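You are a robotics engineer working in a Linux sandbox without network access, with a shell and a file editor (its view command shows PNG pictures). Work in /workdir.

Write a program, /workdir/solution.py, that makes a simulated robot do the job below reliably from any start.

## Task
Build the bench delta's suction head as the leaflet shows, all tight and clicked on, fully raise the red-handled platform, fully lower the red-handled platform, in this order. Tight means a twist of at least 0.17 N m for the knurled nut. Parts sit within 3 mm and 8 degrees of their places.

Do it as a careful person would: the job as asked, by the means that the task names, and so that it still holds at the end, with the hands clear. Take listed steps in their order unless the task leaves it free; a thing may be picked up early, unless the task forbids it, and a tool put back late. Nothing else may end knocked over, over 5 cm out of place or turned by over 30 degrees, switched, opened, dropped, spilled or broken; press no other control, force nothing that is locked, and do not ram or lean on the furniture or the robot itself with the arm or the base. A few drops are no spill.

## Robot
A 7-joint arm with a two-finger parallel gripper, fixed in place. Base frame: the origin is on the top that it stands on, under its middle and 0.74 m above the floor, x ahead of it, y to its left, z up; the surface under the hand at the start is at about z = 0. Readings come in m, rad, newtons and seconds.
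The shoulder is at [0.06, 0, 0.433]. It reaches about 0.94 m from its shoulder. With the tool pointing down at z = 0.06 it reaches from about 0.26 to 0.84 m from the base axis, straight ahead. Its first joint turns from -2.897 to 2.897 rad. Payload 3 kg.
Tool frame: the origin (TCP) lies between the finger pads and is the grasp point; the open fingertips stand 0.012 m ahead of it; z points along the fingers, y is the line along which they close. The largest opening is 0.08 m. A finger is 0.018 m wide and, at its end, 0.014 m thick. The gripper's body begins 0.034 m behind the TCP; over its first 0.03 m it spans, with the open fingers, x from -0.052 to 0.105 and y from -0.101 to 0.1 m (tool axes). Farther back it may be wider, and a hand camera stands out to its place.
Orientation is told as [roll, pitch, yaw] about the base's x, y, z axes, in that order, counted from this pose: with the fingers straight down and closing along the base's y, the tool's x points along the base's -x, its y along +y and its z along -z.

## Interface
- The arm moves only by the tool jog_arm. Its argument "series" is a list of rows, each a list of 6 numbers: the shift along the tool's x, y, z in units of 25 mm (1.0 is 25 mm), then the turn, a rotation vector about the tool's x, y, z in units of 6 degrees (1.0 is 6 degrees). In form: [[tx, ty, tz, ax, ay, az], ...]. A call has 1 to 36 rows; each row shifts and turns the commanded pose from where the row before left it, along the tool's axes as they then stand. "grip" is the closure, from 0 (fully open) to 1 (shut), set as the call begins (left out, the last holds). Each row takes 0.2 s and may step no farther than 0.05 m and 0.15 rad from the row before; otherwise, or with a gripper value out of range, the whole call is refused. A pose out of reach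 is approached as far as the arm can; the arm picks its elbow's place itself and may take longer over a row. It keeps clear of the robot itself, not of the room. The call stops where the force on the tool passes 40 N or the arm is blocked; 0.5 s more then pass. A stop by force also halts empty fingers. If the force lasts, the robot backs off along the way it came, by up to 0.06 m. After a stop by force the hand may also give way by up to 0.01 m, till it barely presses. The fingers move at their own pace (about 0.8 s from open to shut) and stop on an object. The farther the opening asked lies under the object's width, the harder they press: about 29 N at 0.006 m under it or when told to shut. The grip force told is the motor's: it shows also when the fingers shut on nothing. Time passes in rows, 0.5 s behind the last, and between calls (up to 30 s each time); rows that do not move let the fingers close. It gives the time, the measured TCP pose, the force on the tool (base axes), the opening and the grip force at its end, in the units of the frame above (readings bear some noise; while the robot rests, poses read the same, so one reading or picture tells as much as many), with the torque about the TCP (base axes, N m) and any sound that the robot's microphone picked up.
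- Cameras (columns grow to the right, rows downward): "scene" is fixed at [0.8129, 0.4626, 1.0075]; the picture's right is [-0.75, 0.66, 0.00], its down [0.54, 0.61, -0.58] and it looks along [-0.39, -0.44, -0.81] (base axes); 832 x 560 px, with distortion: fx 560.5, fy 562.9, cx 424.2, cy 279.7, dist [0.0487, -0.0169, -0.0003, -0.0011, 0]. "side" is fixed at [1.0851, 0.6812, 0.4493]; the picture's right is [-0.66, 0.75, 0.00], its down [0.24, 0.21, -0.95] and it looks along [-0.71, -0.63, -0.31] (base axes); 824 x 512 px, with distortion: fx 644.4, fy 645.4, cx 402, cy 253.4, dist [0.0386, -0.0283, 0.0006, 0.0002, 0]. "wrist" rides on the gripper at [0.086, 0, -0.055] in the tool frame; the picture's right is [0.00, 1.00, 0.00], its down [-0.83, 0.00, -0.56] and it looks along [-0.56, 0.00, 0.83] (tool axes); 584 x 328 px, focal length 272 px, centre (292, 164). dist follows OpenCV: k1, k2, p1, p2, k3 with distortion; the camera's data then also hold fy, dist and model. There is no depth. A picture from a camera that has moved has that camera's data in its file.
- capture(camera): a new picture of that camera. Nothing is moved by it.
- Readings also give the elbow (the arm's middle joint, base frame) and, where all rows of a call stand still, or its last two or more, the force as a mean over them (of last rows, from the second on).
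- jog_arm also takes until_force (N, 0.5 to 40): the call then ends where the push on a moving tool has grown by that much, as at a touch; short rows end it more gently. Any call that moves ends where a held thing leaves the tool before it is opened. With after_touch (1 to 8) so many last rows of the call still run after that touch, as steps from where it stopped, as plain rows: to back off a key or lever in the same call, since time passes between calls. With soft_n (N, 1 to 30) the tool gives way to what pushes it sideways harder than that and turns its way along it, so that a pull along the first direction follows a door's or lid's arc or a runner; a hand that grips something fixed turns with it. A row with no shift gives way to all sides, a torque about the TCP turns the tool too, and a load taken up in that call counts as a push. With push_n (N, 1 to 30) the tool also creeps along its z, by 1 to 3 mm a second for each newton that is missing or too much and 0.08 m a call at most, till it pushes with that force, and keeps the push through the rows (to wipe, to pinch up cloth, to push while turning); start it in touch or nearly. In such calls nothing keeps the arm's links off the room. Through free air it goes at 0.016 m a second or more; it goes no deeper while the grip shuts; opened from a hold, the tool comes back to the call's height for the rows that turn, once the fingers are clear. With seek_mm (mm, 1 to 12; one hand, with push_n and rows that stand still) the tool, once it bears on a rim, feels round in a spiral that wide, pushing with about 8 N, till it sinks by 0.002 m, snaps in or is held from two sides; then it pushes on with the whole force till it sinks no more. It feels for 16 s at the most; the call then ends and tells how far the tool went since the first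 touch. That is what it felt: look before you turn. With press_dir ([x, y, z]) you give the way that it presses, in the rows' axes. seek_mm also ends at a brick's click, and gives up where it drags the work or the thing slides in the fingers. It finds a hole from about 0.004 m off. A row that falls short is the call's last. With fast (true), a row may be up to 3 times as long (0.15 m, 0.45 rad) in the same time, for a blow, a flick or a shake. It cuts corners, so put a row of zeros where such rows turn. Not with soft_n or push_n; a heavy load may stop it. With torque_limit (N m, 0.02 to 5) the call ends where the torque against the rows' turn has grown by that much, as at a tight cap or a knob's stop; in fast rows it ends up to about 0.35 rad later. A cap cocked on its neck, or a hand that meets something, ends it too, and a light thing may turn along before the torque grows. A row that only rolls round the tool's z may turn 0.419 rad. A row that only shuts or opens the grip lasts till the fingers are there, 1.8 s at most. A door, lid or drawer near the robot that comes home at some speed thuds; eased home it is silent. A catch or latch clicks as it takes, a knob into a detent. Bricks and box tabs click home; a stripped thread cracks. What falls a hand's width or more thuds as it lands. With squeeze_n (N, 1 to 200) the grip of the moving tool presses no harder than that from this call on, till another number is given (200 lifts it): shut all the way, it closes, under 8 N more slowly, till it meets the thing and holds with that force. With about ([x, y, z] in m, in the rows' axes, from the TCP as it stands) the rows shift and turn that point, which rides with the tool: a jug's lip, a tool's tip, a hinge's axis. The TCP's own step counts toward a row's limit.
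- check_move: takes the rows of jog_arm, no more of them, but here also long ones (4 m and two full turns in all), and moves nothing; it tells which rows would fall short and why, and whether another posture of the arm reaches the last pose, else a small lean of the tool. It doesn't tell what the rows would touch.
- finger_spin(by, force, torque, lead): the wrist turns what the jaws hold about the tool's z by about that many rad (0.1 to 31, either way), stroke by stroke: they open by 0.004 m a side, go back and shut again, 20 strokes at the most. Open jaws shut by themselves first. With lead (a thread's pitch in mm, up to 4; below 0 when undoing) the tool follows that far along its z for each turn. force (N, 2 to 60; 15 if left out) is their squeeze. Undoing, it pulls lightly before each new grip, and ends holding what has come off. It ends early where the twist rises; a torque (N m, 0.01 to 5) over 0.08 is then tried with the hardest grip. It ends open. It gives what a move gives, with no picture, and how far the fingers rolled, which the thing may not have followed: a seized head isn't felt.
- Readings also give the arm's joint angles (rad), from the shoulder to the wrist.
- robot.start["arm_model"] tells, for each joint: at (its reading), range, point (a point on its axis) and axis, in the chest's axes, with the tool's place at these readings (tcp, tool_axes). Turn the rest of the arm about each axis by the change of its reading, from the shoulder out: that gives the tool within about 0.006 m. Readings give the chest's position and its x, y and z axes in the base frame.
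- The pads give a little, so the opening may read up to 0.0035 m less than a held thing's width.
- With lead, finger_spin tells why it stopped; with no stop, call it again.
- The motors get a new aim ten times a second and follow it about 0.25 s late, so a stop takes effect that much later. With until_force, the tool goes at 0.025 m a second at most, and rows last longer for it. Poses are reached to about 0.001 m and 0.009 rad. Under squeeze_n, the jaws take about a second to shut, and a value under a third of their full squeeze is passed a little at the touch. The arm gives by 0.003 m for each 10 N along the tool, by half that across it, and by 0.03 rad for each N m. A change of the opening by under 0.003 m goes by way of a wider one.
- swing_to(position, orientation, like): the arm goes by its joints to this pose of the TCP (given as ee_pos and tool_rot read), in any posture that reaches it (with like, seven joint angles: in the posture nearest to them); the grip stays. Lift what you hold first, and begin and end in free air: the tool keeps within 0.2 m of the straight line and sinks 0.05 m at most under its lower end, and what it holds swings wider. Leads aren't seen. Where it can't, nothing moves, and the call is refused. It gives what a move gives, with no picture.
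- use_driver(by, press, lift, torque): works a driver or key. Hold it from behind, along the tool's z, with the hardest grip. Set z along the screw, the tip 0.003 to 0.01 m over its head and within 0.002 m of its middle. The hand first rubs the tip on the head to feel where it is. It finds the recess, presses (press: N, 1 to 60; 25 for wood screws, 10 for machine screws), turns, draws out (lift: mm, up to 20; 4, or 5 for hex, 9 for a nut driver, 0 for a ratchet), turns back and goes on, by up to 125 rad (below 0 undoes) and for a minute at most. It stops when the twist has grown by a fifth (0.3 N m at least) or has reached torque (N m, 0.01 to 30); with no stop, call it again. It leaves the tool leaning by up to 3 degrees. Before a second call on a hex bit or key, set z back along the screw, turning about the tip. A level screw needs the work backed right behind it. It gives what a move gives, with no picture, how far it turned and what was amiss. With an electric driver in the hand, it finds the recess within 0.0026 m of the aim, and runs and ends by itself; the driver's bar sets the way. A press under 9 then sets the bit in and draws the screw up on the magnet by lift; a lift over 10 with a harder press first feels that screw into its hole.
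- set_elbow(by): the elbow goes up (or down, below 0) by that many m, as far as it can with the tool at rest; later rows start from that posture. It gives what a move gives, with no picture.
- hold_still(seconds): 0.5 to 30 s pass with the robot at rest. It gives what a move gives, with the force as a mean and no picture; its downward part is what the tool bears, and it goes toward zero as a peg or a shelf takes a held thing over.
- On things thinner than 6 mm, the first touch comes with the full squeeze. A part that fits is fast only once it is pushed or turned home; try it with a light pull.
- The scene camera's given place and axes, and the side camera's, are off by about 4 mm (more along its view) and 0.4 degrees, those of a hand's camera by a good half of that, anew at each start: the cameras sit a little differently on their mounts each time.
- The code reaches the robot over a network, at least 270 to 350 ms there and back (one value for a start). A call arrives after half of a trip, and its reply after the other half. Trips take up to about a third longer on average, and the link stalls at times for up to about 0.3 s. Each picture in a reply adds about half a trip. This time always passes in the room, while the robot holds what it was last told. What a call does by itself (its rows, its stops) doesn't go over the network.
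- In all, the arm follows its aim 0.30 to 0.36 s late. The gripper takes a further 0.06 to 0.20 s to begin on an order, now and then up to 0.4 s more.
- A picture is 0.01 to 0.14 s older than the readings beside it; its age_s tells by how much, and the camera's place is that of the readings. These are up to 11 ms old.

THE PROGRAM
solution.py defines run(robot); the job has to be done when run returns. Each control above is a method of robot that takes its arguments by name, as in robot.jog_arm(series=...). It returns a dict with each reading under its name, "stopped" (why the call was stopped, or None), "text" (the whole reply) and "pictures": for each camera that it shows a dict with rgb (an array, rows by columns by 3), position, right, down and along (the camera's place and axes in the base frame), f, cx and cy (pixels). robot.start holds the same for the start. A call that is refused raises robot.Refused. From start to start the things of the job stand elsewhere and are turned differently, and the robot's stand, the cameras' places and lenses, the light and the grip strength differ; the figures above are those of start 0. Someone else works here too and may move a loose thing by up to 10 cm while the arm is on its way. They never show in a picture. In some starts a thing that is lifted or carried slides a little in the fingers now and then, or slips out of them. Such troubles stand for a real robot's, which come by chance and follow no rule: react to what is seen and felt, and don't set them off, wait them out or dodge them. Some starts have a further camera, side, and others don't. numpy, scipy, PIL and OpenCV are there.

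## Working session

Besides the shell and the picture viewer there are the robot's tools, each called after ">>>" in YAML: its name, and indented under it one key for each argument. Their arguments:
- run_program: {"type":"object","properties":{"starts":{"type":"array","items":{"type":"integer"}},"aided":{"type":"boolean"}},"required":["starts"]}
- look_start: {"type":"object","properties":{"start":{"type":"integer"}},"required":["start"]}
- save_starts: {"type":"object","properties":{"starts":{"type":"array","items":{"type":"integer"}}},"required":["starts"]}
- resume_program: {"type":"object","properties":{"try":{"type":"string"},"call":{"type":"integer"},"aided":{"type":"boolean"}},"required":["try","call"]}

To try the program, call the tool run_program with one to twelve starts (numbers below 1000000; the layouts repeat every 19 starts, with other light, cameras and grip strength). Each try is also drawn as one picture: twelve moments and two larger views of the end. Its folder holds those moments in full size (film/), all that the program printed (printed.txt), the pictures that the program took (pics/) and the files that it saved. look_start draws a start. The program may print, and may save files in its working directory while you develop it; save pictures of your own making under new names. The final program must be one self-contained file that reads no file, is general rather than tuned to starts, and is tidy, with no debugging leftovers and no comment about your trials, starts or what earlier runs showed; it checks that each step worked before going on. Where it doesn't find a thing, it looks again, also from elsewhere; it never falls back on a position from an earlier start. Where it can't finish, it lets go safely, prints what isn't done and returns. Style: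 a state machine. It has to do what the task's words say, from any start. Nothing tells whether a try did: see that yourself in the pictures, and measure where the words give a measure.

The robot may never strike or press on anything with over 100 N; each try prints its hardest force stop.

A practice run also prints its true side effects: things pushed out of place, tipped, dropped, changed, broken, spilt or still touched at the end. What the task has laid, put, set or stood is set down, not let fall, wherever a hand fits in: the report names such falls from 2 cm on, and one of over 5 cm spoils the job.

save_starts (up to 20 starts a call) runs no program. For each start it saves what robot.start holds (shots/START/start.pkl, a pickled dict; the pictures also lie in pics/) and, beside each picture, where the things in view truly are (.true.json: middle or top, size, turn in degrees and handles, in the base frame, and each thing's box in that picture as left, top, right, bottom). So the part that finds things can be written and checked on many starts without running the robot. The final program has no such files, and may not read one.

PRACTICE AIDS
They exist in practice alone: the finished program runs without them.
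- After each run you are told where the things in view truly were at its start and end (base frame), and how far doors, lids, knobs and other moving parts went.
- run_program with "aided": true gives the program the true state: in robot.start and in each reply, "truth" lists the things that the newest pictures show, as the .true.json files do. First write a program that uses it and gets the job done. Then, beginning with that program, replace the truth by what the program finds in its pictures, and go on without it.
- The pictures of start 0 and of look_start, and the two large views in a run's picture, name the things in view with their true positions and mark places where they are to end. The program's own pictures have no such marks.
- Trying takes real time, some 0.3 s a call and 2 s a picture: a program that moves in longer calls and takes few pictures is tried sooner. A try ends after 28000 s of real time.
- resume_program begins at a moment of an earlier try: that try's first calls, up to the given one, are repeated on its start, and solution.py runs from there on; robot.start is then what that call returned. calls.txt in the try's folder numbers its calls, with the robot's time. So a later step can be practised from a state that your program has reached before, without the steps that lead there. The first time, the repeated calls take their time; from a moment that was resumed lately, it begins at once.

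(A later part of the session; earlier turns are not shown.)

View /workdir/v/m1.png

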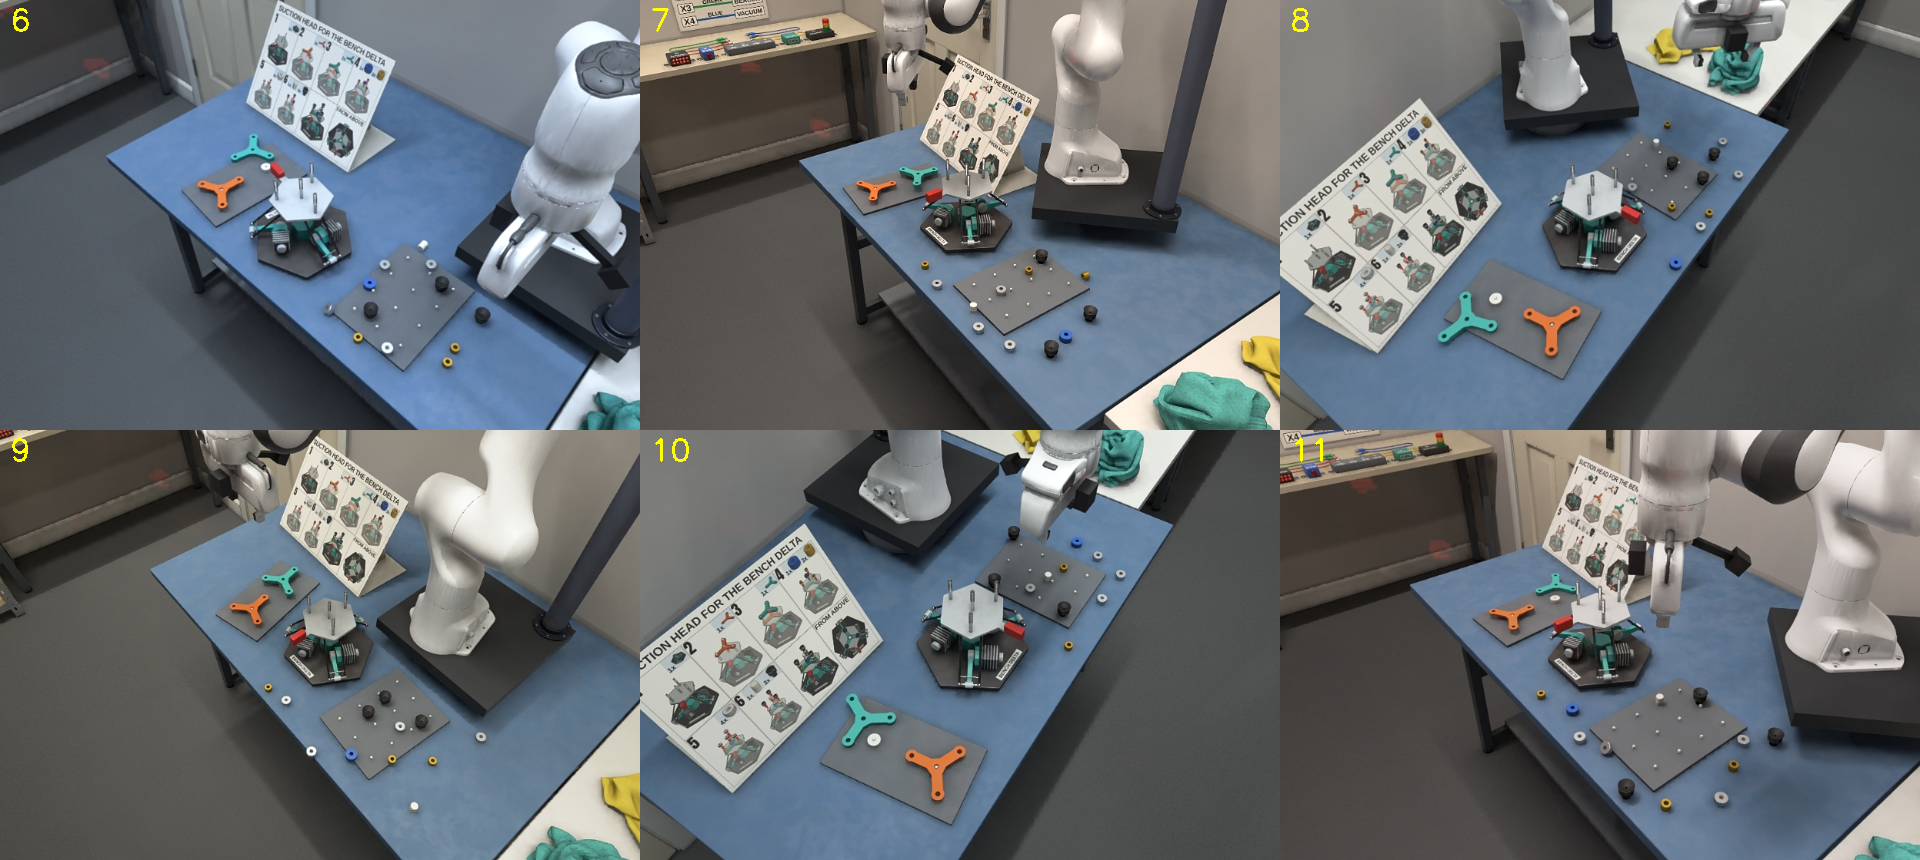

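View /workdir/v/m2.png

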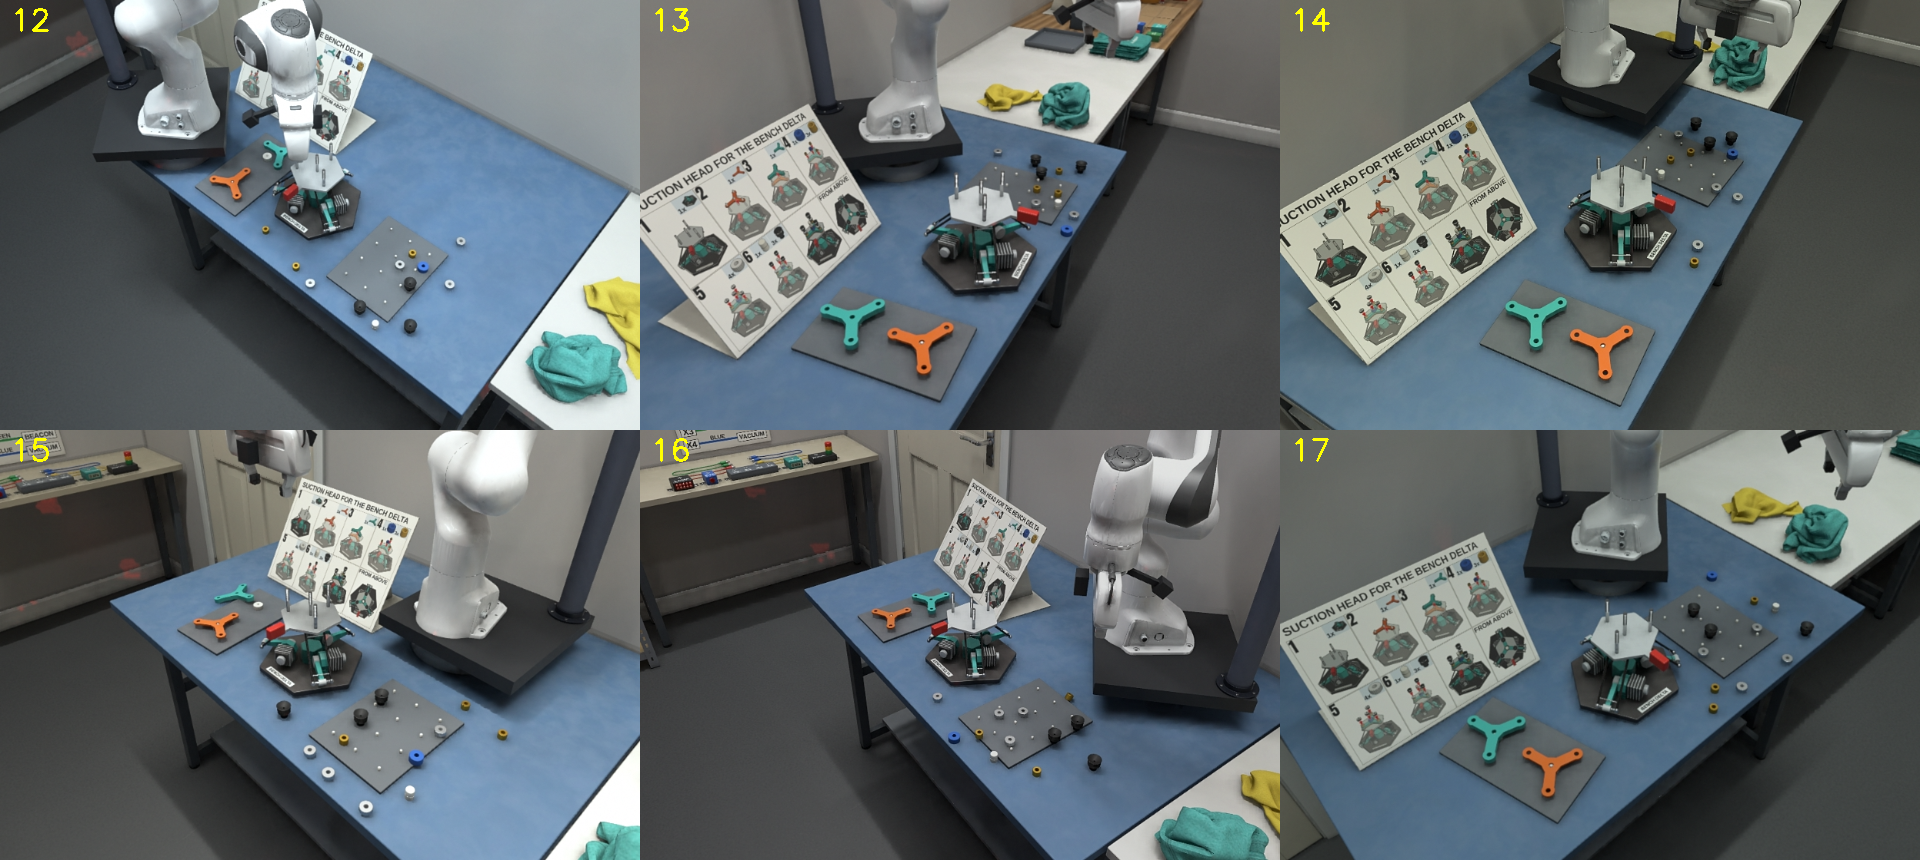

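```bash
cd /workdir; python3 -c "
import cv2
im=cv2.imread('shots/17/pics/000_scene.png')[120:450,0:350]
cv2.imwrite('v/a.png',cv2.resize(im,None,fx=4,fy=4,interpolation=cv2.INTER_CUBIC))
im=cv2.imread('shots/13/pics/000_scene.png')[170:530,180:600]
cv2.imwrite('v/b.png',cv2.resize(im,None,fx=3.5,fy=3.5,interpolation=cv2.INTER_CUBIC))
"
```

```text
(no output)
```

View /workdir/v/a.png

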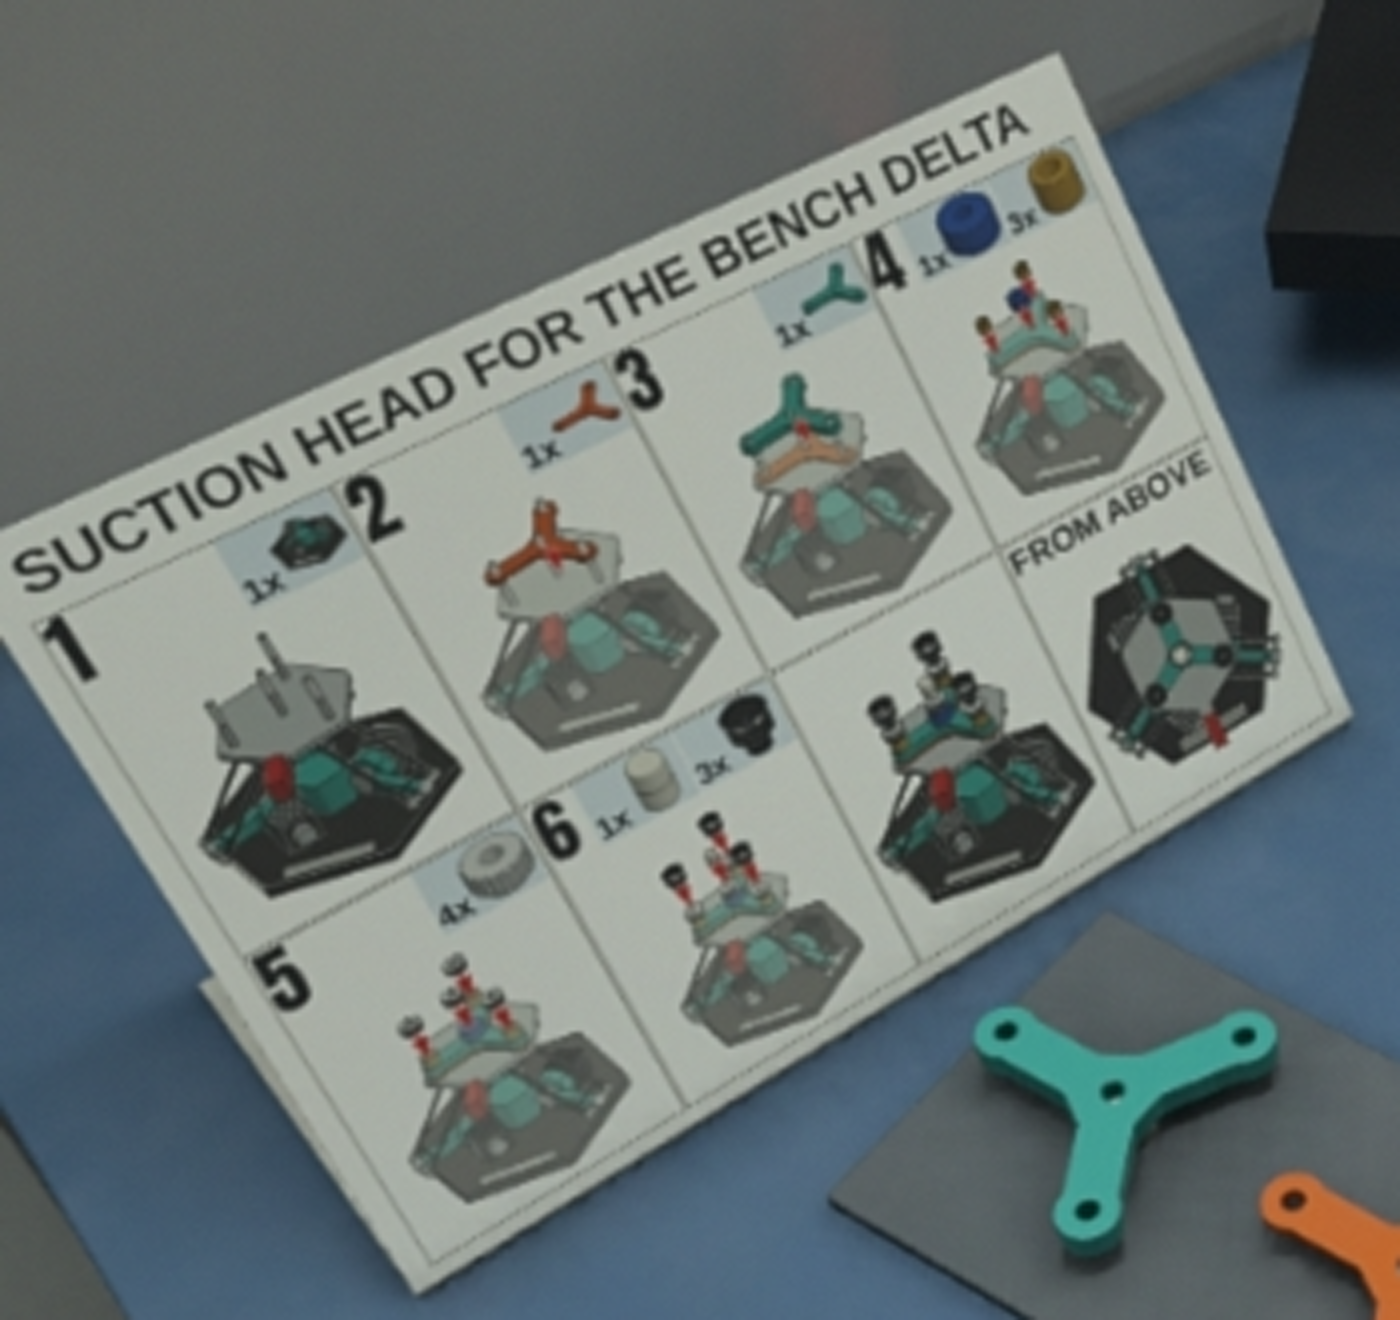

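View /workdir/v/b.png

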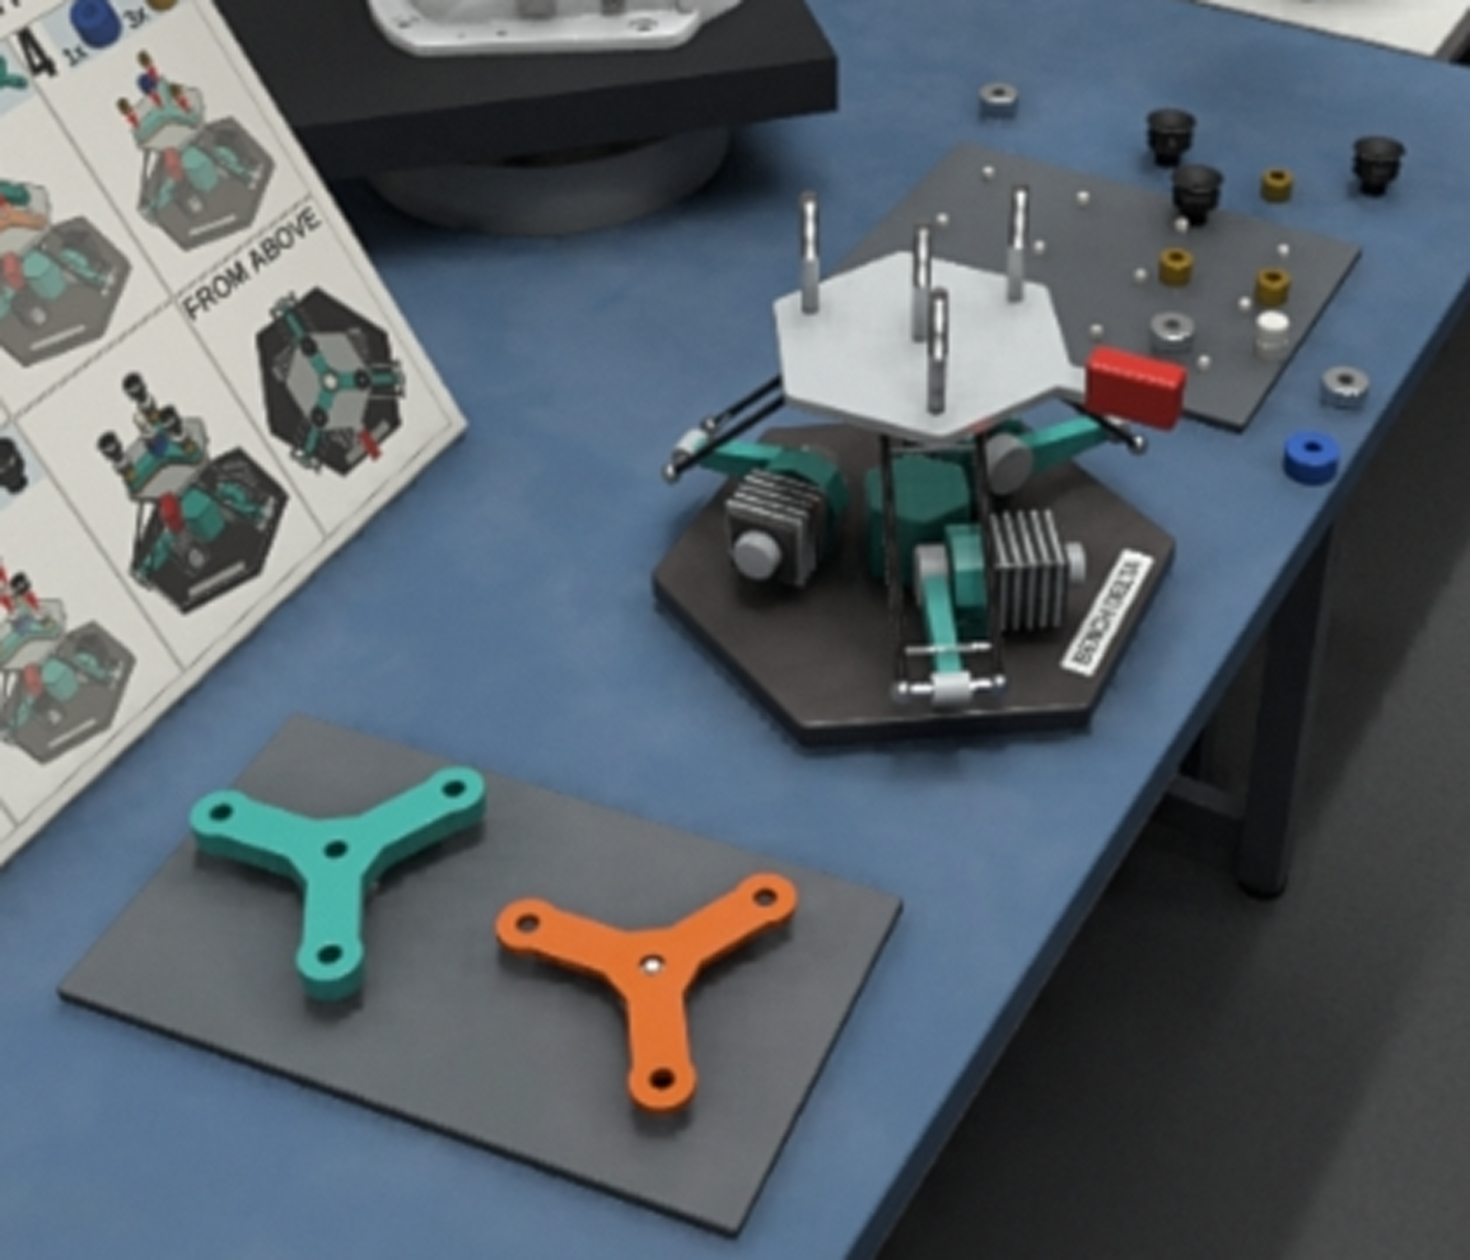

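>>> look_start:
  start: 5

```text
time_s: 0.0
ee_pos: [0.4687, 0.0312, 0.3501]
tool_rot: [0.0, 0.0, 0.0]
wrist_force: [-0.4, 0.8, -0.7]
torque: [0.0, -0.01, 0.01]
finger_gap: 0.0796
grip_force: 0.0
joint angles: [0.028, -0.3, 0.049, 2.625, 0.019, 0.819, 0.061]
elbow: [0.0443, 0.0034, 0.7587]
chest position: [0.0, 0.0001, 0.433]
chest axes: [[1.0, 0.0004, 0.0], [-0.0004, 1.0, 0.0], [0.0, 0.0, 1.0]]
pictures: runs/002_start5/pics/000_scene.png, runs/002_start5/pics/000_wrist.png, runs/002_start5/pics/000_side.png
```

View /workdir/runs/002_start5/pics/000_wrist.png

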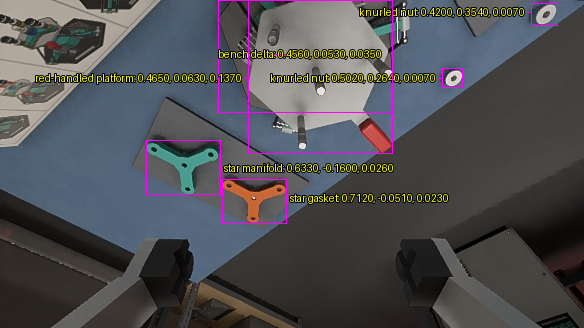

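View /workdir/runs/002_start5/pics/000_scene.png

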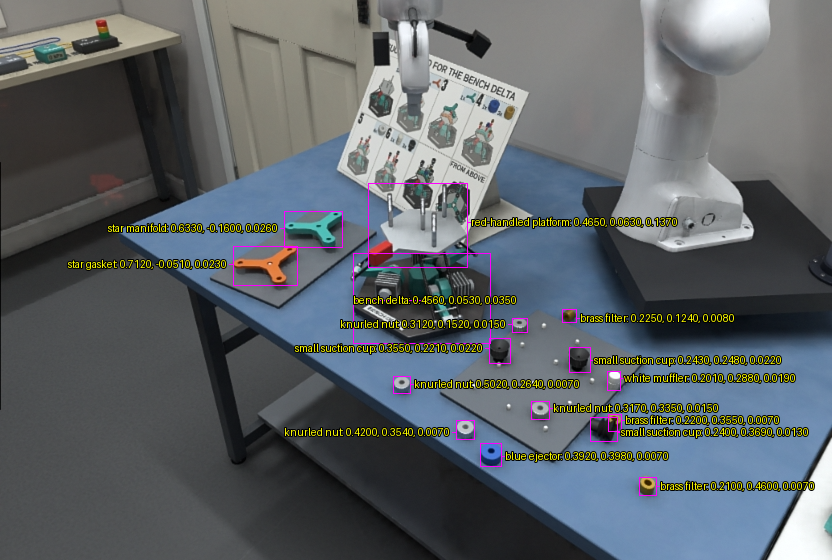

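```bash
cd /workdir; python3 -c "
import pickle,numpy as np
for s in range(19):
    d=pickle.load(open(f'shots/{s}/start.pkl','rb')); w=d['pictures']['wrist']
    print(s,np.round(w['position']-d['ee_pos'],4),w['right'],w['along'],w['f'],w['cx'],w['cy'],d['tool_rot'],d['finger_gap'],d['chest position'],d['joint angles'])
"
mkdir -p dev; cat > solution.py <<'E'
import numpy as np, time, os, sys
from scipy.spatial.transform import Rotation as Rot
R0=np.diag([-1.,1,-1])
def pose(r): return np.array(r['ee_pos']), Rot.from_euler('xyz',r['tool_rot']).as_matrix()@R0
def rows(p0,Ra,p1,Rb,step=0.045,turn=0.14):
    rv=Rot.from_matrix(Ra.T@Rb).as_rotvec()
    n=max(1,int(np.ceil(max(np.linalg.norm(p1-p0)/step,np.linalg.norm(rv)/turn))))
    out=[];R=Ra
    for i in range(n):
        out.append(list(R.T@(p1-p0)/n/0.025)+list(rv/n/np.radians(6)))
        R=R@Rot.from_rotvec(rv/n).as_matrix()
    return [[float(x) for x in r] for r in out]
def show(r): print({k:(v if k!='pictures' else list(v)) for k,v in r.items() if k not in('text','truth','arm_model','chest axes','chest position')}); print('   TEXT',r['text'][:1500].replace('\n',' | '))
def run(robot):
    print(os.getcwd(),os.listdir('.'),sys.version,os.path.exists('/workdir/dev'),dir(robot), os.cpu_count())
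    r=robot.start; print(r.keys()); print(r.get('truth'))
    p,R=pose(r)
    def go(q,Q,**k):
        nonlocal r
        p,R=pose(r); t=time.time()
        r=robot.jog_arm(series=rows(p,R,np.array(q),Q),**k); print('goal',q,'real',time.time()-t); show(r)
    def cap(c='wrist'):
        t=time.time(); x=robot.capture(camera=c); print('real',time.time()-t); show(x)
    Rz=lambda a: Rot.from_euler('z',a,degrees=True).as_matrix()
    go([0.36,-0.085,0.30],R0); cap()
    r=robot.jog_arm(series=[[0]*6]*2); show(r)
    r=robot.jog_arm(series=[[0]*6]*2); show(r)
    go([0.36,-0.085,0.23],R0); cap()
    go([0.36,-0.085,0.23],R0)
    go([0.36,-0.085,0.23],Rz(60)@R0); cap()
    go([0.36,-0.085,0.23],Rz(-60)@R0); cap()
    go([0.36,-0.085,0.23],Rz(-120)@R0); cap()
    go([0.33,-0.25,0.33],Rz(-150)@R0); cap()
    go([0.30,-0.27,0.28],Rz(-170)@R0); cap()
    print(robot.check_move(series=[[0,0,1,0,0,0]]))
    r=robot.hold_still(seconds=0.5); show(r)
E
```

```text
0 [-0.0862 -0.0003  0.0542] [ 0.0018  1.     -0.001 ] [ 0.5635 -0.0018 -0.8262] 271.8 292.0 164.0 [0.0, 0.0, 0.0] 0.08 [0.0, 0.0001, 0.4329] [1.023, -0.286, 0.044, 2.37, 0.014, 1.058, 1.058]
1 [-0.0852 -0.0001  0.0542] [1.3e-03 1.0e+00 3.0e-04] [ 5.627e-01 -5.000e-04 -8.266e-01] 271.8 292.0 164.0 [0.0, 0.0, 0.0] 0.0799 [0.0, 0.0, 0.4329] [-0.674, -0.129, -0.005, 2.454, 0.0, 0.815, -0.677]
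2 [-0.0859 -0.0007  0.0541] [ 1.4e-03  1.0e+00 -3.0e-04] [ 0.5608 -0.001  -0.8279] 271.8 292.0 164.0 [0.0, 0.0, 0.0] 0.0799 [0.0001, -0.0, 0.4331] [-0.37, -0.417, -0.016, 2.529, -0.007, 1.03, -0.379]
3 [-0.0849 -0.0003  0.054 ] [7.e-04 1.e+00 4.e-04] [ 0.5618  0.     -0.8272] 271.8 292.0 164.0 [0.0, 0.0, 0.0] 0.0799 [0.0, -0.0002, 0.4331] [0.099, -0.553, -0.106, 2.693, -0.066, 1.002, 0.044]
4 [-0.0862 -0.0009  0.0542] [1.2e-03 1.0e+00 4.0e-04] [ 5.635e-01 -4.000e-04 -8.261e-01] 271.8 292.0 164.0 [0.0, 0.0, 0.0] 0.0797 [-0.0001, -0.0, 0.4331] [0.627, -0.002, 0.01, 2.306, 0.0, 0.838, 0.637]
5 [-0.0857  0.0007  0.0539] [-1.1e-03  1.0e+00 -6.0e-04] [ 5.619e-01  1.000e-04 -8.272e-01] 271.8 292.0 164.0 [0.0, 0.0, 0.0] 0.0796 [0.0, 0.0001, 0.433] [0.028, -0.3, 0.049, 2.625, 0.019, 0.819, 0.061]
6 [-0.0846  0.0001  0.0543] [-1.e-04  1.e+00 -2.e-04] [ 5.629e-01 -2.000e-04 -8.265e-01] 271.8 292.0 164.0 [0.0, 0.0, 0.0] 0.0799 [-0.0002, -0.0, 0.4331] [0.977, -0.442, 0.744, 2.473, 0.344, 1.03, 1.489]
7 [-0.0855 -0.0011  0.0542] [-1.4e-03  1.0e+00 -9.0e-04] [ 0.5619 -0.     -0.8273] 271.8 292.0 164.0 [0.0, 0.0, 0.0] 0.0801 [-0.0, -0.0002, 0.433] [0.403, -0.253, 0.033, 2.531, 0.01, 0.864, 0.428]
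8 [-0.085  -0.0009  0.0541] [-2.e-04  1.e+00  1.e-04] [ 5.621e-01  3.000e-04 -8.271e-01] 271.8 292.0 164.0 [0.0, 0.0, 0.002] 0.0801 [0.0, -0.0, 0.4329] [0.819, -0.253, 0.031, 2.534, 0.01, 0.859, 0.841]
9 [-0.0852  0.0005  0.054 ] [-3.e-04  1.e+00  4.e-04] [ 5.610e-01  4.000e-04 -8.278e-01] 271.8 292.0 164.0 [0.0, 0.0, 0.0] 0.08 [-0.0, 0.0002, 0.4329] [-0.026, -0.433, -0.74, 2.396, -0.323, 1.096, -0.567]
10 [-0.0849  0.0007  0.0541] [-1.2e-03  1.0e+00  1.0e-04] [ 5.636e-01  7.000e-04 -8.260e-01] 271.8 292.0 164.0 [0.0, 0.0, 0.0] 0.0799 [-0.0001, 0.0001, 0.4329] [0.099, -0.286, -0.428, 2.557, -0.155, 0.853, -0.209]
11 [-0.0846  0.0004  0.0541] [-4.e-04  1.e+00  6.e-04] [ 5.635e-01  7.000e-04 -8.261e-01] 271.8 292.0 164.0 [0.0, 0.0, 0.0] 0.0798 [-0.0, -0.0, 0.433] [0.668, -0.234, 0.037, 2.525, 0.012, 0.85, 0.696]
12 [-0.0855 -0.0005  0.0543] [ 6.e-04  1.e+00 -0.e+00] [ 5.629e-01 -3.000e-04 -8.265e-01] 271.8 292.0 164.0 [0.0, 0.0, 0.0] 0.08 [-0.0001, -0.0001, 0.4328] [-0.901, -0.122, -0.002, 2.454, 0.0, 0.81, -0.902]
13 [-0.0852  0.0009  0.0539] [-4.e-04  1.e+00 -8.e-04] [ 5.617e-01 -4.000e-04 -8.273e-01] 271.8 292.0 164.0 [0.0, 0.0, 0.0] 0.0799 [0.0002, -0.0, 0.4331] [0.248, -0.354, -0.848, 2.529, -0.344, 0.881, -0.346]
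14 [-0.0863  0.0007  0.0541] [ 0.0011  1.     -0.0014] [ 0.5611 -0.0018 -0.8277] 271.8 292.0 164.0 [0.0, 0.0, 0.0] 0.0801 [0.0, -0.0002, 0.4329] [1.164, -0.213, 0.028, 2.487, 0.009, 0.867, 1.187]
15 [-0.0863  0.0009  0.0537] [1.2e-03 1.0e+00 9.0e-04] [ 5.629e-01  1.000e-04 -8.266e-01] 271.8 292.0 164.0 [0.0, 0.0, 0.0] 0.0801 [-0.0, 0.0001, 0.4331] [-0.511, -0.51, -0.143, 2.599, -0.08, 1.049, -0.597]
16 [-0.0851 -0.0009  0.0541] [1.e-04 1.e+00 7.e-04] [ 5.624e-01  5.000e-04 -8.268e-01] 271.8 292.0 164.0 [0.0, 0.0, 0.0] 0.0797 [0.0, -0.0002, 0.4331] [1.237, -0.436, 0.033, 2.665, 0.017, 0.913, 1.255]
17 [-0.0862 -0.0009  0.0539] [4.e-04 1.e+00 6.e-04] [ 5.614e-01  3.000e-04 -8.276e-01] 271.8 292.0 164.0 [0.0, 0.0, 0.0] 0.0801 [0.0001, 0.0, 0.4331] [0.016, -0.379, -0.588, 2.464, -0.244, 1.011, -0.407]
18 [-0.0867  0.0005  0.054 ] [-3.0e-04  1.0e+00 -1.8e-03] [ 0.5629 -0.0014 -0.8266] 271.8 292.0 164.0 [0.0, 0.0, 0.0] 0.08 [0.0001, -0.0002, 0.4328] [-0.117, -0.389, -0.332, 2.634, -0.161, 0.883, -0.323]
```

>>> run_program:
  starts: [0]
  aided: true

```text
start 0: the program ran to its end; ended at 28 s after 19 calls; force stops 0; side effects: none; picture: runs/003_start0/film.png
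truly, at the start (base frame, m): bench delta middle [0.36, -0.085, 0.035], turned 90.0 degrees; star gasket middle [0.449, -0.375, 0.023], turned 89.0 degrees; star manifold middle [0.314, -0.412, 0.014], turned 68.0 degrees; brass filter middle [0.284, 0.16, 0.015], turned 33.0 degrees; brass filter middle [0.338, 0.284, 0.007], turned -101.0 degrees; brass filter middle [0.273, 0.264, 0.015], turned -37.0 degrees; blue ejector middle [0.19, 0.319, 0.007], turned -118.0 degrees; knurled nut middle [0.504, 0.017, 0.007], turned -147.0 degrees; knurled nut middle [0.544, 0.333, 0.007], turned -57.0 degrees; knurled nut middle [0.267, 0.203, 0.015], turned 126.0 degrees; knurled nut middle [0.543, 0.172, 0.007], turned -101.0 degrees; small suction cup middle [0.546, 0.257, 0.014], turned 3.0 degrees; small suction cup middle [0.394, 0.167, 0.022], turned 32.0 degrees; small suction cup middle [0.349, 0.334, 0.014], turned -5.0 degrees; white muffler middle [0.501, 0.161, 0.019], turned 149.0 degrees; red-handled platform middle [0.373, -0.085, 0.137], slid to 0.0001 (shut 0.0, open 0.06)
truly, at the end (base frame, m): bench delta middle [0.36, -0.085, 0.035], turned 90.0 degrees; star gasket middle [0.449, -0.375, 0.023], turned 89.0 degrees; star manifold middle [0.314, -0.412, 0.014], turned 68.0 degrees; brass filter middle [0.284, 0.16, 0.015], turned 33.0 degrees; brass filter middle [0.338, 0.284, 0.007], turned -101.0 degrees; brass filter middle [0.273, 0.264, 0.015], turned -37.0 degrees; blue ejector middle [0.19, 0.319, 0.007], turned -118.0 degrees; knurled nut middle [0.504, 0.017, 0.007], turned -147.0 degrees; knurled nut middle [0.544, 0.333, 0.007], turned -57.0 degrees; knurled nut middle [0.267, 0.203, 0.015], turned 126.0 degrees; knurled nut middle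 [0.543, 0.172, 0.007], turned -101.0 degrees; small suction cup middle [0.546, 0.257, 0.014], turned 3.0 degrees; small suction cup middle [0.394, 0.167, 0.022], turned 32.0 degrees; small suction cup middle [0.349, 0.334, 0.014], turned -5.0 degrees; white muffler middle [0.501, 0.161, 0.019], turned 149.0 degrees; red-handled platform middle [0.373, -0.085, 0.137], slid to 0.0001 (shut 0.0, open 0.06)
truly, parts that move: red-handled platform slides from 0 (shut) to 60 (open) mm: 0.1 at the start, 0.1 to 0.1 on the way, 0.1 at the end
, 'yaw': -101.0, 'tilt': 0, 'foot_top_z': [0.0, 0.014]}, {'name': 'brass filter', 'centre': [0.273, 0.264, 0.015], 'size': [0.018, 0.018, 0.014], 'yaw': -37.0, 'tilt': 0, 'foot_top_z': [0.008, 0.022]}, {'name': 'blue ejector', 'centre': [0.19, 0.319, 0.007], 'size': [0.027, 0.027, 0.014], 'yaw': -118.0, 'tilt': 0, 'foot_top_z': [0.0, 0.014]}, {'name': 'knurled nut', 'centre': [0.504, 0.017, 0.007], 'size': [0.024, 0.024, 0.013], 'yaw': -147.0, 'tilt': 0, 'foot_top_z': [0.0, 0.013]}, {'name': 'knurled nut', 'centre': [0.544, 0.333, 0.007], 'size': [0.024, 0.024, 0.013], 'yaw': -57.0, 'tilt': 0, 'foot_top_z': [0.0, 0.013]}, {'name': 'knurled nut', 'centre': [0.267, 0.203, 0.015], 'size': [0.024, 0.024, 0.013], 'yaw': 126.0, 'tilt': 0, 'foot_top_z': [0.008, 0.021]}, {'name': 'knurled nut', 'centre': [0.543, 0.172, 0.007], 'size': [0.024, 0.024, 0.013], 'yaw': -101.0, 'tilt': 0, 'foot_top_z': [0.0, 0.013]}, {'name': 'small suction cup', 'centre': [0.546, 0.257, 0.014], 'size': [0.03, 0.029, 0.028], 'yaw': 3.0, 'tilt': 0, 'foot_top_z': [0.0, 0.029]}, {'name': 'small suction cup', 'centre': [0.394, 0.167, 0.022], 'size': [0.03, 0.029, 0.028], 'yaw': 32.0, 'tilt': 0, 'foot_top_z': [0.008, 0.037]}, {'name': 'small suction cup', 'centre': [0.349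, 0.334, 0.014], 'size': [0.03, 0.029, 0.028], 'yaw': -5.0, 'tilt': 0, 'foot_top_z': [0.0, 0.029]}, {'name': 'white muffler', 'centre': [0.501, 0.161, 0.019], 'size': [0.016, 0.016, 0.022], 'yaw': 149.0, 'tilt': 0, 'foot_top_z': [0.008, 0.03]}, {'name': 'red-handled platform', 'centre': [0.373, -0.085, 0.137], 'handles': [[0.456, -0.085, 0.142]], 'moves': 'slides', 'axis': [0.0, 0.0, 1.0], 'now': 0.0001, 'shut_open': [0.0, 0.06]}], 'pictures': {}}
{'stopped': None, 'time_s': 27.7, 'ee_pos': [0.3011, -0.2685, 0.2809], 'tool_rot': [0.002, 0.0, -2.972], 'wrist_force': [0.2, 0.1, -0.8], 'mean force': [-0.08, 0.02, -0.11], 'torque': [0.0, 0.03, 0.03], 'finger_gap': 0.08, 'grip_force': 0.0, 'joint angles': [-0.991, -0.293, 0.171, 2.834, 0.084, 0.595, 2.073], 'elbow': [0.0637, 0.0213, 0.7586], 'pictures': []}
   TEXT time_s: 27.7 | ee_pos: [0.3011, -0.2685, 0.2809] | tool_rot: [0.002, 0.0, -2.972] | wrist_force: [0.2, 0.1, -0.8] | mean force: [-0.08, 0.02, -0.11] | torque: [0.0, 0.03, 0.03] | finger_gap: 0.08 | grip_force: 0.0 | joint angles: [-0.991, -0.293, 0.171, 2.834, 0.084, 0.595, 2.073] | elbow: [0.0637, 0.0213, 0.7586] | chest position: [0.0, 0.0001, 0.4329] | chest axes: [[1.0, 0.0, 0.0], [0.0, 1.0, 0.0], [0.0, 0.0, 1.0]]
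```

```bash
cd /workdir/runs/003_start0; ls -R; cat calls.txt | cut -c1-300; grep -v TEXT printed.txt | cut -c1-620
```

```text
.:
calls.txt
film
film.png
pics
printed.txt
solution.py

./film:
00_0s.png
01_0s.png
02_6s.png
03_6s.png
04_13s.png
05_13s.png
06_21s.png
07_21s.png
08_26s.png
09_26s.png
10_28s.png
11_28s.png

./pics:
000_scene.json
000_scene.png
000_side.json
000_side.png
000_wrist.json
000_wrist.png
002_wrist.json
002_wrist.png
007_wrist.json
007_wrist.png
011_wrist.json
011_wrist.png
013_wrist.json
013_wrist.png
016_wrist.json
016_wrist.png
018_wrist.json
018_wrist.png
020_wrist.json
020_wrist.png
1 3.3 s jog_arm
2 3.8 s capture
3 5.4 s jog_arm
4 6.8 s jog_arm
5 8.2 s jog_arm
6 8.6 s capture
7 9.9 s jog_arm
8 12.6 s jog_arm
9 13.1 s capture
10 17.3 s jog_arm
11 17.6 s capture
12 20.4 s jog_arm
13 20.8 s capture
14 23.1 s jog_arm
15 23.5 s capture
16 25.3 s jog_arm
17 25.7 s capture
18 26.3 s check_move
19 27.7 s hold_still
/workdir/runs/003_start0 ['.link', 'solution.py', 'printed.txt', 'pics'] 3.13.15 (main, Aug  5 2026, 12:25:43) [GCC 15.3.0] True ['Refused', '__class__', '__delattr__', '__dict__', '__dir__', '__doc__', '__eq__', '__firstlineno__', '__format__', '__ge__', '__getattr__', '__getattribute__', '__getstate__', '__gt__', '__hash__', '__init__', '__init_subclass__', '__le__', '__lt__', '__module__', '__ne__', '__new__', '__reduce__', '__reduce_ex__', '__repr__', '__setattr__', '__sizeof__', '__static_attributes__', '__str__', '__subclasshook__', '__weakref__', '_answer', '_n', 'start'] 2
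dict_keys(['stopped', 'text', 'time_s', 'ee_pos', 'tool_rot', 'wrist_force', 'torque', 'finger_gap', 'grip_force', 'joint angles', 'elbow', 'chest position', 'chest axes', 'truth', 'pictures', 'arm_model'])
[{'name': 'bench delta', 'centre': [0.36, -0.085, 0.035], 'size': [0.242, 0.211, 0.069], 'yaw': 90.0, 'tilt': 0, 'foot_top_z': [0.0, 0.069]}, {'name': 'star gasket', 'centre': [0.449, -0.375, 0.023], 'size': [0.113, 0.102, 0.005], 'yaw': 89.0, 'tilt': 0, 'foot_top_z': [0.02, 0.025]}, {'name': 'star manifold', 'centre': [0.314, -0.412, 0.014], 'size': [0.113, 0.102, 0.012], 'yaw': 68.0, 'tilt': 0, 'foot_top_z': [0.008, 0.02]}, {'name': 'brass filter', 'centre': [0.284, 0.16, 0.015], 'size': [0.018, 0.018, 0.014], 'yaw': 33.0, 'tilt': 0, 'foot_top_z': [0.008, 0.022]}, {'name': 'brass filter', 'centre': [0.338, 0.28
goal [0.36, -0.085, 0.3] real 2.584743022918701
{'stopped': None, 'time_s': 3.3, 'ee_pos': [0.3612, -0.0862, 0.2978], 'tool_rot': [0.005, 0.002, 0.0], 'wrist_force': [-0.1, 0.1, 0.1], 'torque': [0.03, 0.0, 0.02], 'finger_gap': 0.08, 'grip_force': 0.1, 'joint angles': [0.337, -0.634, -0.742, 2.932, -0.585, 0.799, 0.134], 'elbow': [-0.0533, -0.0998, 0.723], "joints allow a turn about the tool's z of": [3.142, -4.189], 'pictures': []}
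real 1.4368760585784912
{'stopped': None, 'taken': '', 'pictures': ['wrist']}
{'stopped': None, 'time_s': 5.4, 'ee_pos': [0.3617, -0.0864, 0.298], 'tool_rot': [0.0, 0.0, 0.0], 'wrist_force': [0.4, 0.4, -0.4], 'mean force': [-0.28, 0.11, 0.19], 'torque': [0.01, 0.02, 0.02], 'finger_gap': 0.08, 'grip_force': 0.1, 'joint angles': [0.335, -0.632, -0.738, 2.932, -0.588, 0.798, 0.138], 'elbow': [-0.0491, -0.0994, 0.7233], "joints allow a turn about the tool's z of": [3.142, -4.189], 'pictures': []}
{'stopped': None, 'time_s': 6.8, 'ee_pos': [0.3617, -0.0864, 0.298], 'tool_rot': [0.0, 0.0, 0.0], 'wrist_force': [0.0, -0.5, 0.0], 'mean force': [0.09, 0.14, 0.13], 'torque': [-0.01, -0.03, 0.02], 'finger_gap': 0.08, 'grip_force': 0.2, 'joint angles': [0.335, -0.632, -0.738, 2.932, -0.588, 0.798, 0.138], 'elbow': [-0.0491, -0.0994, 0.7233], "joints allow a turn about the tool's z of": [3.142, -4.189], 'pictures': []}
goal [0.36, -0.085, 0.23] real 0.8640382289886475
{'stopped': None, 'time_s': 8.2, 'ee_pos': [0.359, -0.0832, 0.2319], 'tool_rot': [0.0, 0.002, 0.0], 'wrist_force': [-0.2, 0.0, 0.2], 'torque': [-0.04, 0.0, 0.01], 'finger_gap': 0.08, 'grip_force': 0.0, 'joint angles': [0.401, -0.354, -0.846, 2.976, -0.599, 0.482, 0.131], 'elbow': [0.0318, -0.0782, 0.7487], "joints allow a turn about the tool's z of": [3.142, -2.618], 'pictures': []}
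real 1.298860788345337
{'stopped': None, 'taken': '', 'pictures': ['wrist']}
goal [0.36, -0.085, 0.23] real 1.0201735496520996
{'stopped': None, 'time_s': 9.9, 'ee_pos': [0.3591, -0.0847, 0.2299], 'tool_rot': [0.0, 0.0, 0.0], 'wrist_force': [-0.2, -0.3, -1.0], 'torque': [0.01, 0.04, -0.02], 'finger_gap': 0.08, 'grip_force': 0.0, 'joint angles': [0.403, -0.344, -0.853, 2.976, -0.597, 0.469, 0.126], 'elbow': [0.0325, -0.0799, 0.7501], "joints allow a turn about the tool's z of": [3.142, -2.618], 'pictures': []}
goal [0.36, -0.085, 0.23] real 1.8620734214782715
{'stopped': None, 'time_s': 12.6, 'ee_pos': [0.3596, -0.0851, 0.2296], 'tool_rot': [0.0, 0.001, 1.052], 'wrist_force': [0.3, -0.9, 0.5], 'torque': [-0.03, 0.02, 0.0], 'finger_gap': 0.08, 'grip_force': 0.0, 'joint angles': [0.592, -0.426, -1.089, 2.951, -0.794, 0.541, -0.792], 'elbow': [0.021, -0.1118, 0.7353], "joints allow a turn about the tool's z of": [4.189, -1.571], 'pictures': []}
real 2.212043523788452
{'stopped': None, 'taken': '', 'pictures': ['wrist']}
goal [0.36, -0.085, 0.23] real 3.024245023727417
{'stopped': None, 'time_s': 17.3, 'ee_pos': [0.3598, -0.0849, 0.2301], 'tool_rot': [0.0, 0.0, -1.054], 'wrist_force': [-0.8, 0.5, 0.5], 'torque': [0.01, -0.02, -0.01], 'finger_gap': 0.08, 'grip_force': 0.1, 'joint angles': [0.232, -0.298, -0.637, 2.986, -0.431, 0.433, 1.068], 'elbow': [0.0416, -0.0533, 0.7557], "joints allow a turn about the tool's z of": [2.094, -3.665], 'pictures': []}
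real 1.3837621212005615
{'stopped': None, 'taken': '', 'pictures': ['wrist']}
goal [0.36, -0.085, 0.23] real 1.9267630577087402
{'stopped': None, 'time_s': 20.4, 'ee_pos': [0.3598, -0.0847, 0.23], 'tool_rot': [-0.002, -0.002, -2.096], 'wrist_force': [0.4, 0.0, 0.5], 'torque': [0.01, -0.03, -0.01], 'finger_gap': 0.08, 'grip_force': 0.0, 'joint angles': [0.079, -0.274, -0.442, 2.993, -0.297, 0.415, 2.019], 'elbow': [0.049, -0.0345, 0.7571], "joints allow a turn about the tool's z of": [1.047, -4.712], 'pictures': []}
real 1.7842211723327637
{'stopped': None, 'taken': '', 'pictures': ['wrist']}
goal [0.33, -0.25, 0.33] real 1.4628138542175293
{'stopped': None, 'time_s': 23.1, 'ee_pos': [0.3271, -0.2519, 0.3284], 'tool_rot': [0.0, 0.005, -2.611], 'wrist_force': [0.3, -0.8, -0.4], 'torque': [0.03, -0.02, 0.02], 'finger_gap': 0.08, 'grip_force': 0.1, 'joint angles': [-0.396, -0.422, -0.386, 2.772, -0.215, 0.777, 2.014], 'elbow': [-0.0065, -0.0076, 0.7542], "joints allow a turn about the tool's z of": [0.175, -6.283], 'pictures': []}
real 1.3299641609191895
{'stopped': None, 'taken': '', 'pictures': ['wrist']}
goal [0.3, -0.27, 0.28] real 1.4757306575775146
{'stopped': None, 'time_s': 25.3, 'ee_pos': [0.3012, -0.2684, 0.2808], 'tool_rot': [0.003, -0.002, -2.971], 'wrist_force': [-0.9, 0.8, 0.0], 'torque': [-0.04, -0.04, 0.0], 'finger_gap': 0.08, 'grip_force': 0.1, 'joint angles': [-0.993, -0.293, 0.173, 2.836, 0.084, 0.595, 2.073], 'elbow': [0.0637, 0.0213, 0.7586], "joints allow a turn about the tool's z of": [0.0, -6.283], 'pictures': []}
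real 1.3314762115478516
{'stopped': None, 'taken': '', 'pictures': ['wrist']}
{'stopped': None, 'text': 'every row is in reach', 'every row is in reach': '', 'truth': [{'name': 'bench delta', 'centre': [0.36, -0.085, 0.035], 'size': [0.242, 0.211, 0.069], 'yaw': 90.0, 'tilt': 0, 'foot_top_z': [0.0, 0.069]}, {'name': 'star gasket', 'centre': [0.449, -0.375, 0.023], 'size': [0.113, 0.102, 0.005], 'yaw': 89.0, 'tilt': 0, 'foot_top_z': [0.02, 0.025]}, {'name': 'star manifold', 'centre': [0.314, -0.412, 0.014], 'size': [0.113, 0.102, 0.012], 'yaw': 68.0, 'tilt': 0, 'foot_top_z': [0.008, 0.02]}, {'name': 'brass filter', 'centre': [0.284, 0.16, 0.015], 'size': [0.018, 0.018, 0.014], 'yaw': 33.0, 
{'stopped': None, 'time_s': 27.7, 'ee_pos': [0.3011, -0.2685, 0.2809], 'tool_rot': [0.002, 0.0, -2.972], 'wrist_force': [0.2, 0.1, -0.8], 'mean force': [-0.08, 0.02, -0.11], 'torque': [0.0, 0.03, 0.03], 'finger_gap': 0.08, 'grip_force': 0.0, 'joint angles': [-0.991, -0.293, 0.171, 2.834, 0.084, 0.595, 2.073], 'elbow': [0.0637, 0.0213, 0.7586], 'pictures': []}
```

```bash
cd /workdir; cat > dev/mont.py <<'E'
import sys,cv2,numpy as np,os
def mont(files,out,cols=2,fx=1.6):
    ims=[]
    for f in files:
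        im=cv2.imread(f) if isinstance(f,str) else f
        im=cv2.resize(im,None,fx=fx,fy=fx,interpolation=cv2.INTER_CUBIC)
        if isinstance(f,str): cv2.putText(im,os.path.basename(f)[:-4],(5,18),0,0.6,(0,255,255),2)
        ims.append(im)
    h=max(i.shape[0] for i in ims); w=max(i.shape[1] for i in ims)
    ims=[np.pad(i,((0,h-i.shape[0]),(0,w-i.shape[1]),(0,0))) for i in ims]
    while len(ims)%cols: ims.append(ims[0]*0)
    cv2.imwrite(out,np.vstack([np.hstack(ims[i:i+cols]) for i in range(0,len(ims),cols)]))
if __name__=='__main__': mont(sys.argv[4:],sys.argv[1],int(sys.argv[2]),float(sys.argv[3]))
E
python3 dev/mont.py v/a.png 2 1.7 runs/003_start0/pics/0{02,07,11,13,16,20}_wrist.png; cat runs/003_start0/pics/0{02,07,11}_wrist.json
```

```text
{"position": [0.2754, -0.0867, 0.352], "right": [0.0015, 1.0, -0.001], "down": [0.8264, -0.0007, 0.5629], "along": [0.5629, -0.0017, -0.8264], "f": 271.8, "cx": 292.0, "cy": 164.0, "age_s": 0.026}{"position": [0.2725, -0.0838, 0.2863], "right": [0.0017, 1.0, -0.0013], "down": [0.8265, -0.0008, 0.563], "along": [0.563, -0.002, -0.8265], "f": 271.8, "cx": 292.0, "cy": 164.0, "age_s": 0.018}{"position": [0.3165, -0.1599, 0.284], "right": [-0.8667, 0.4988, -0.0012], "down": [0.4123, 0.7176, 0.5612], "along": [0.2808, 0.4859, -0.8277], "f": 271.8, "cx": 292.0, "cy": 164.0, "age_s": 0.019}
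```

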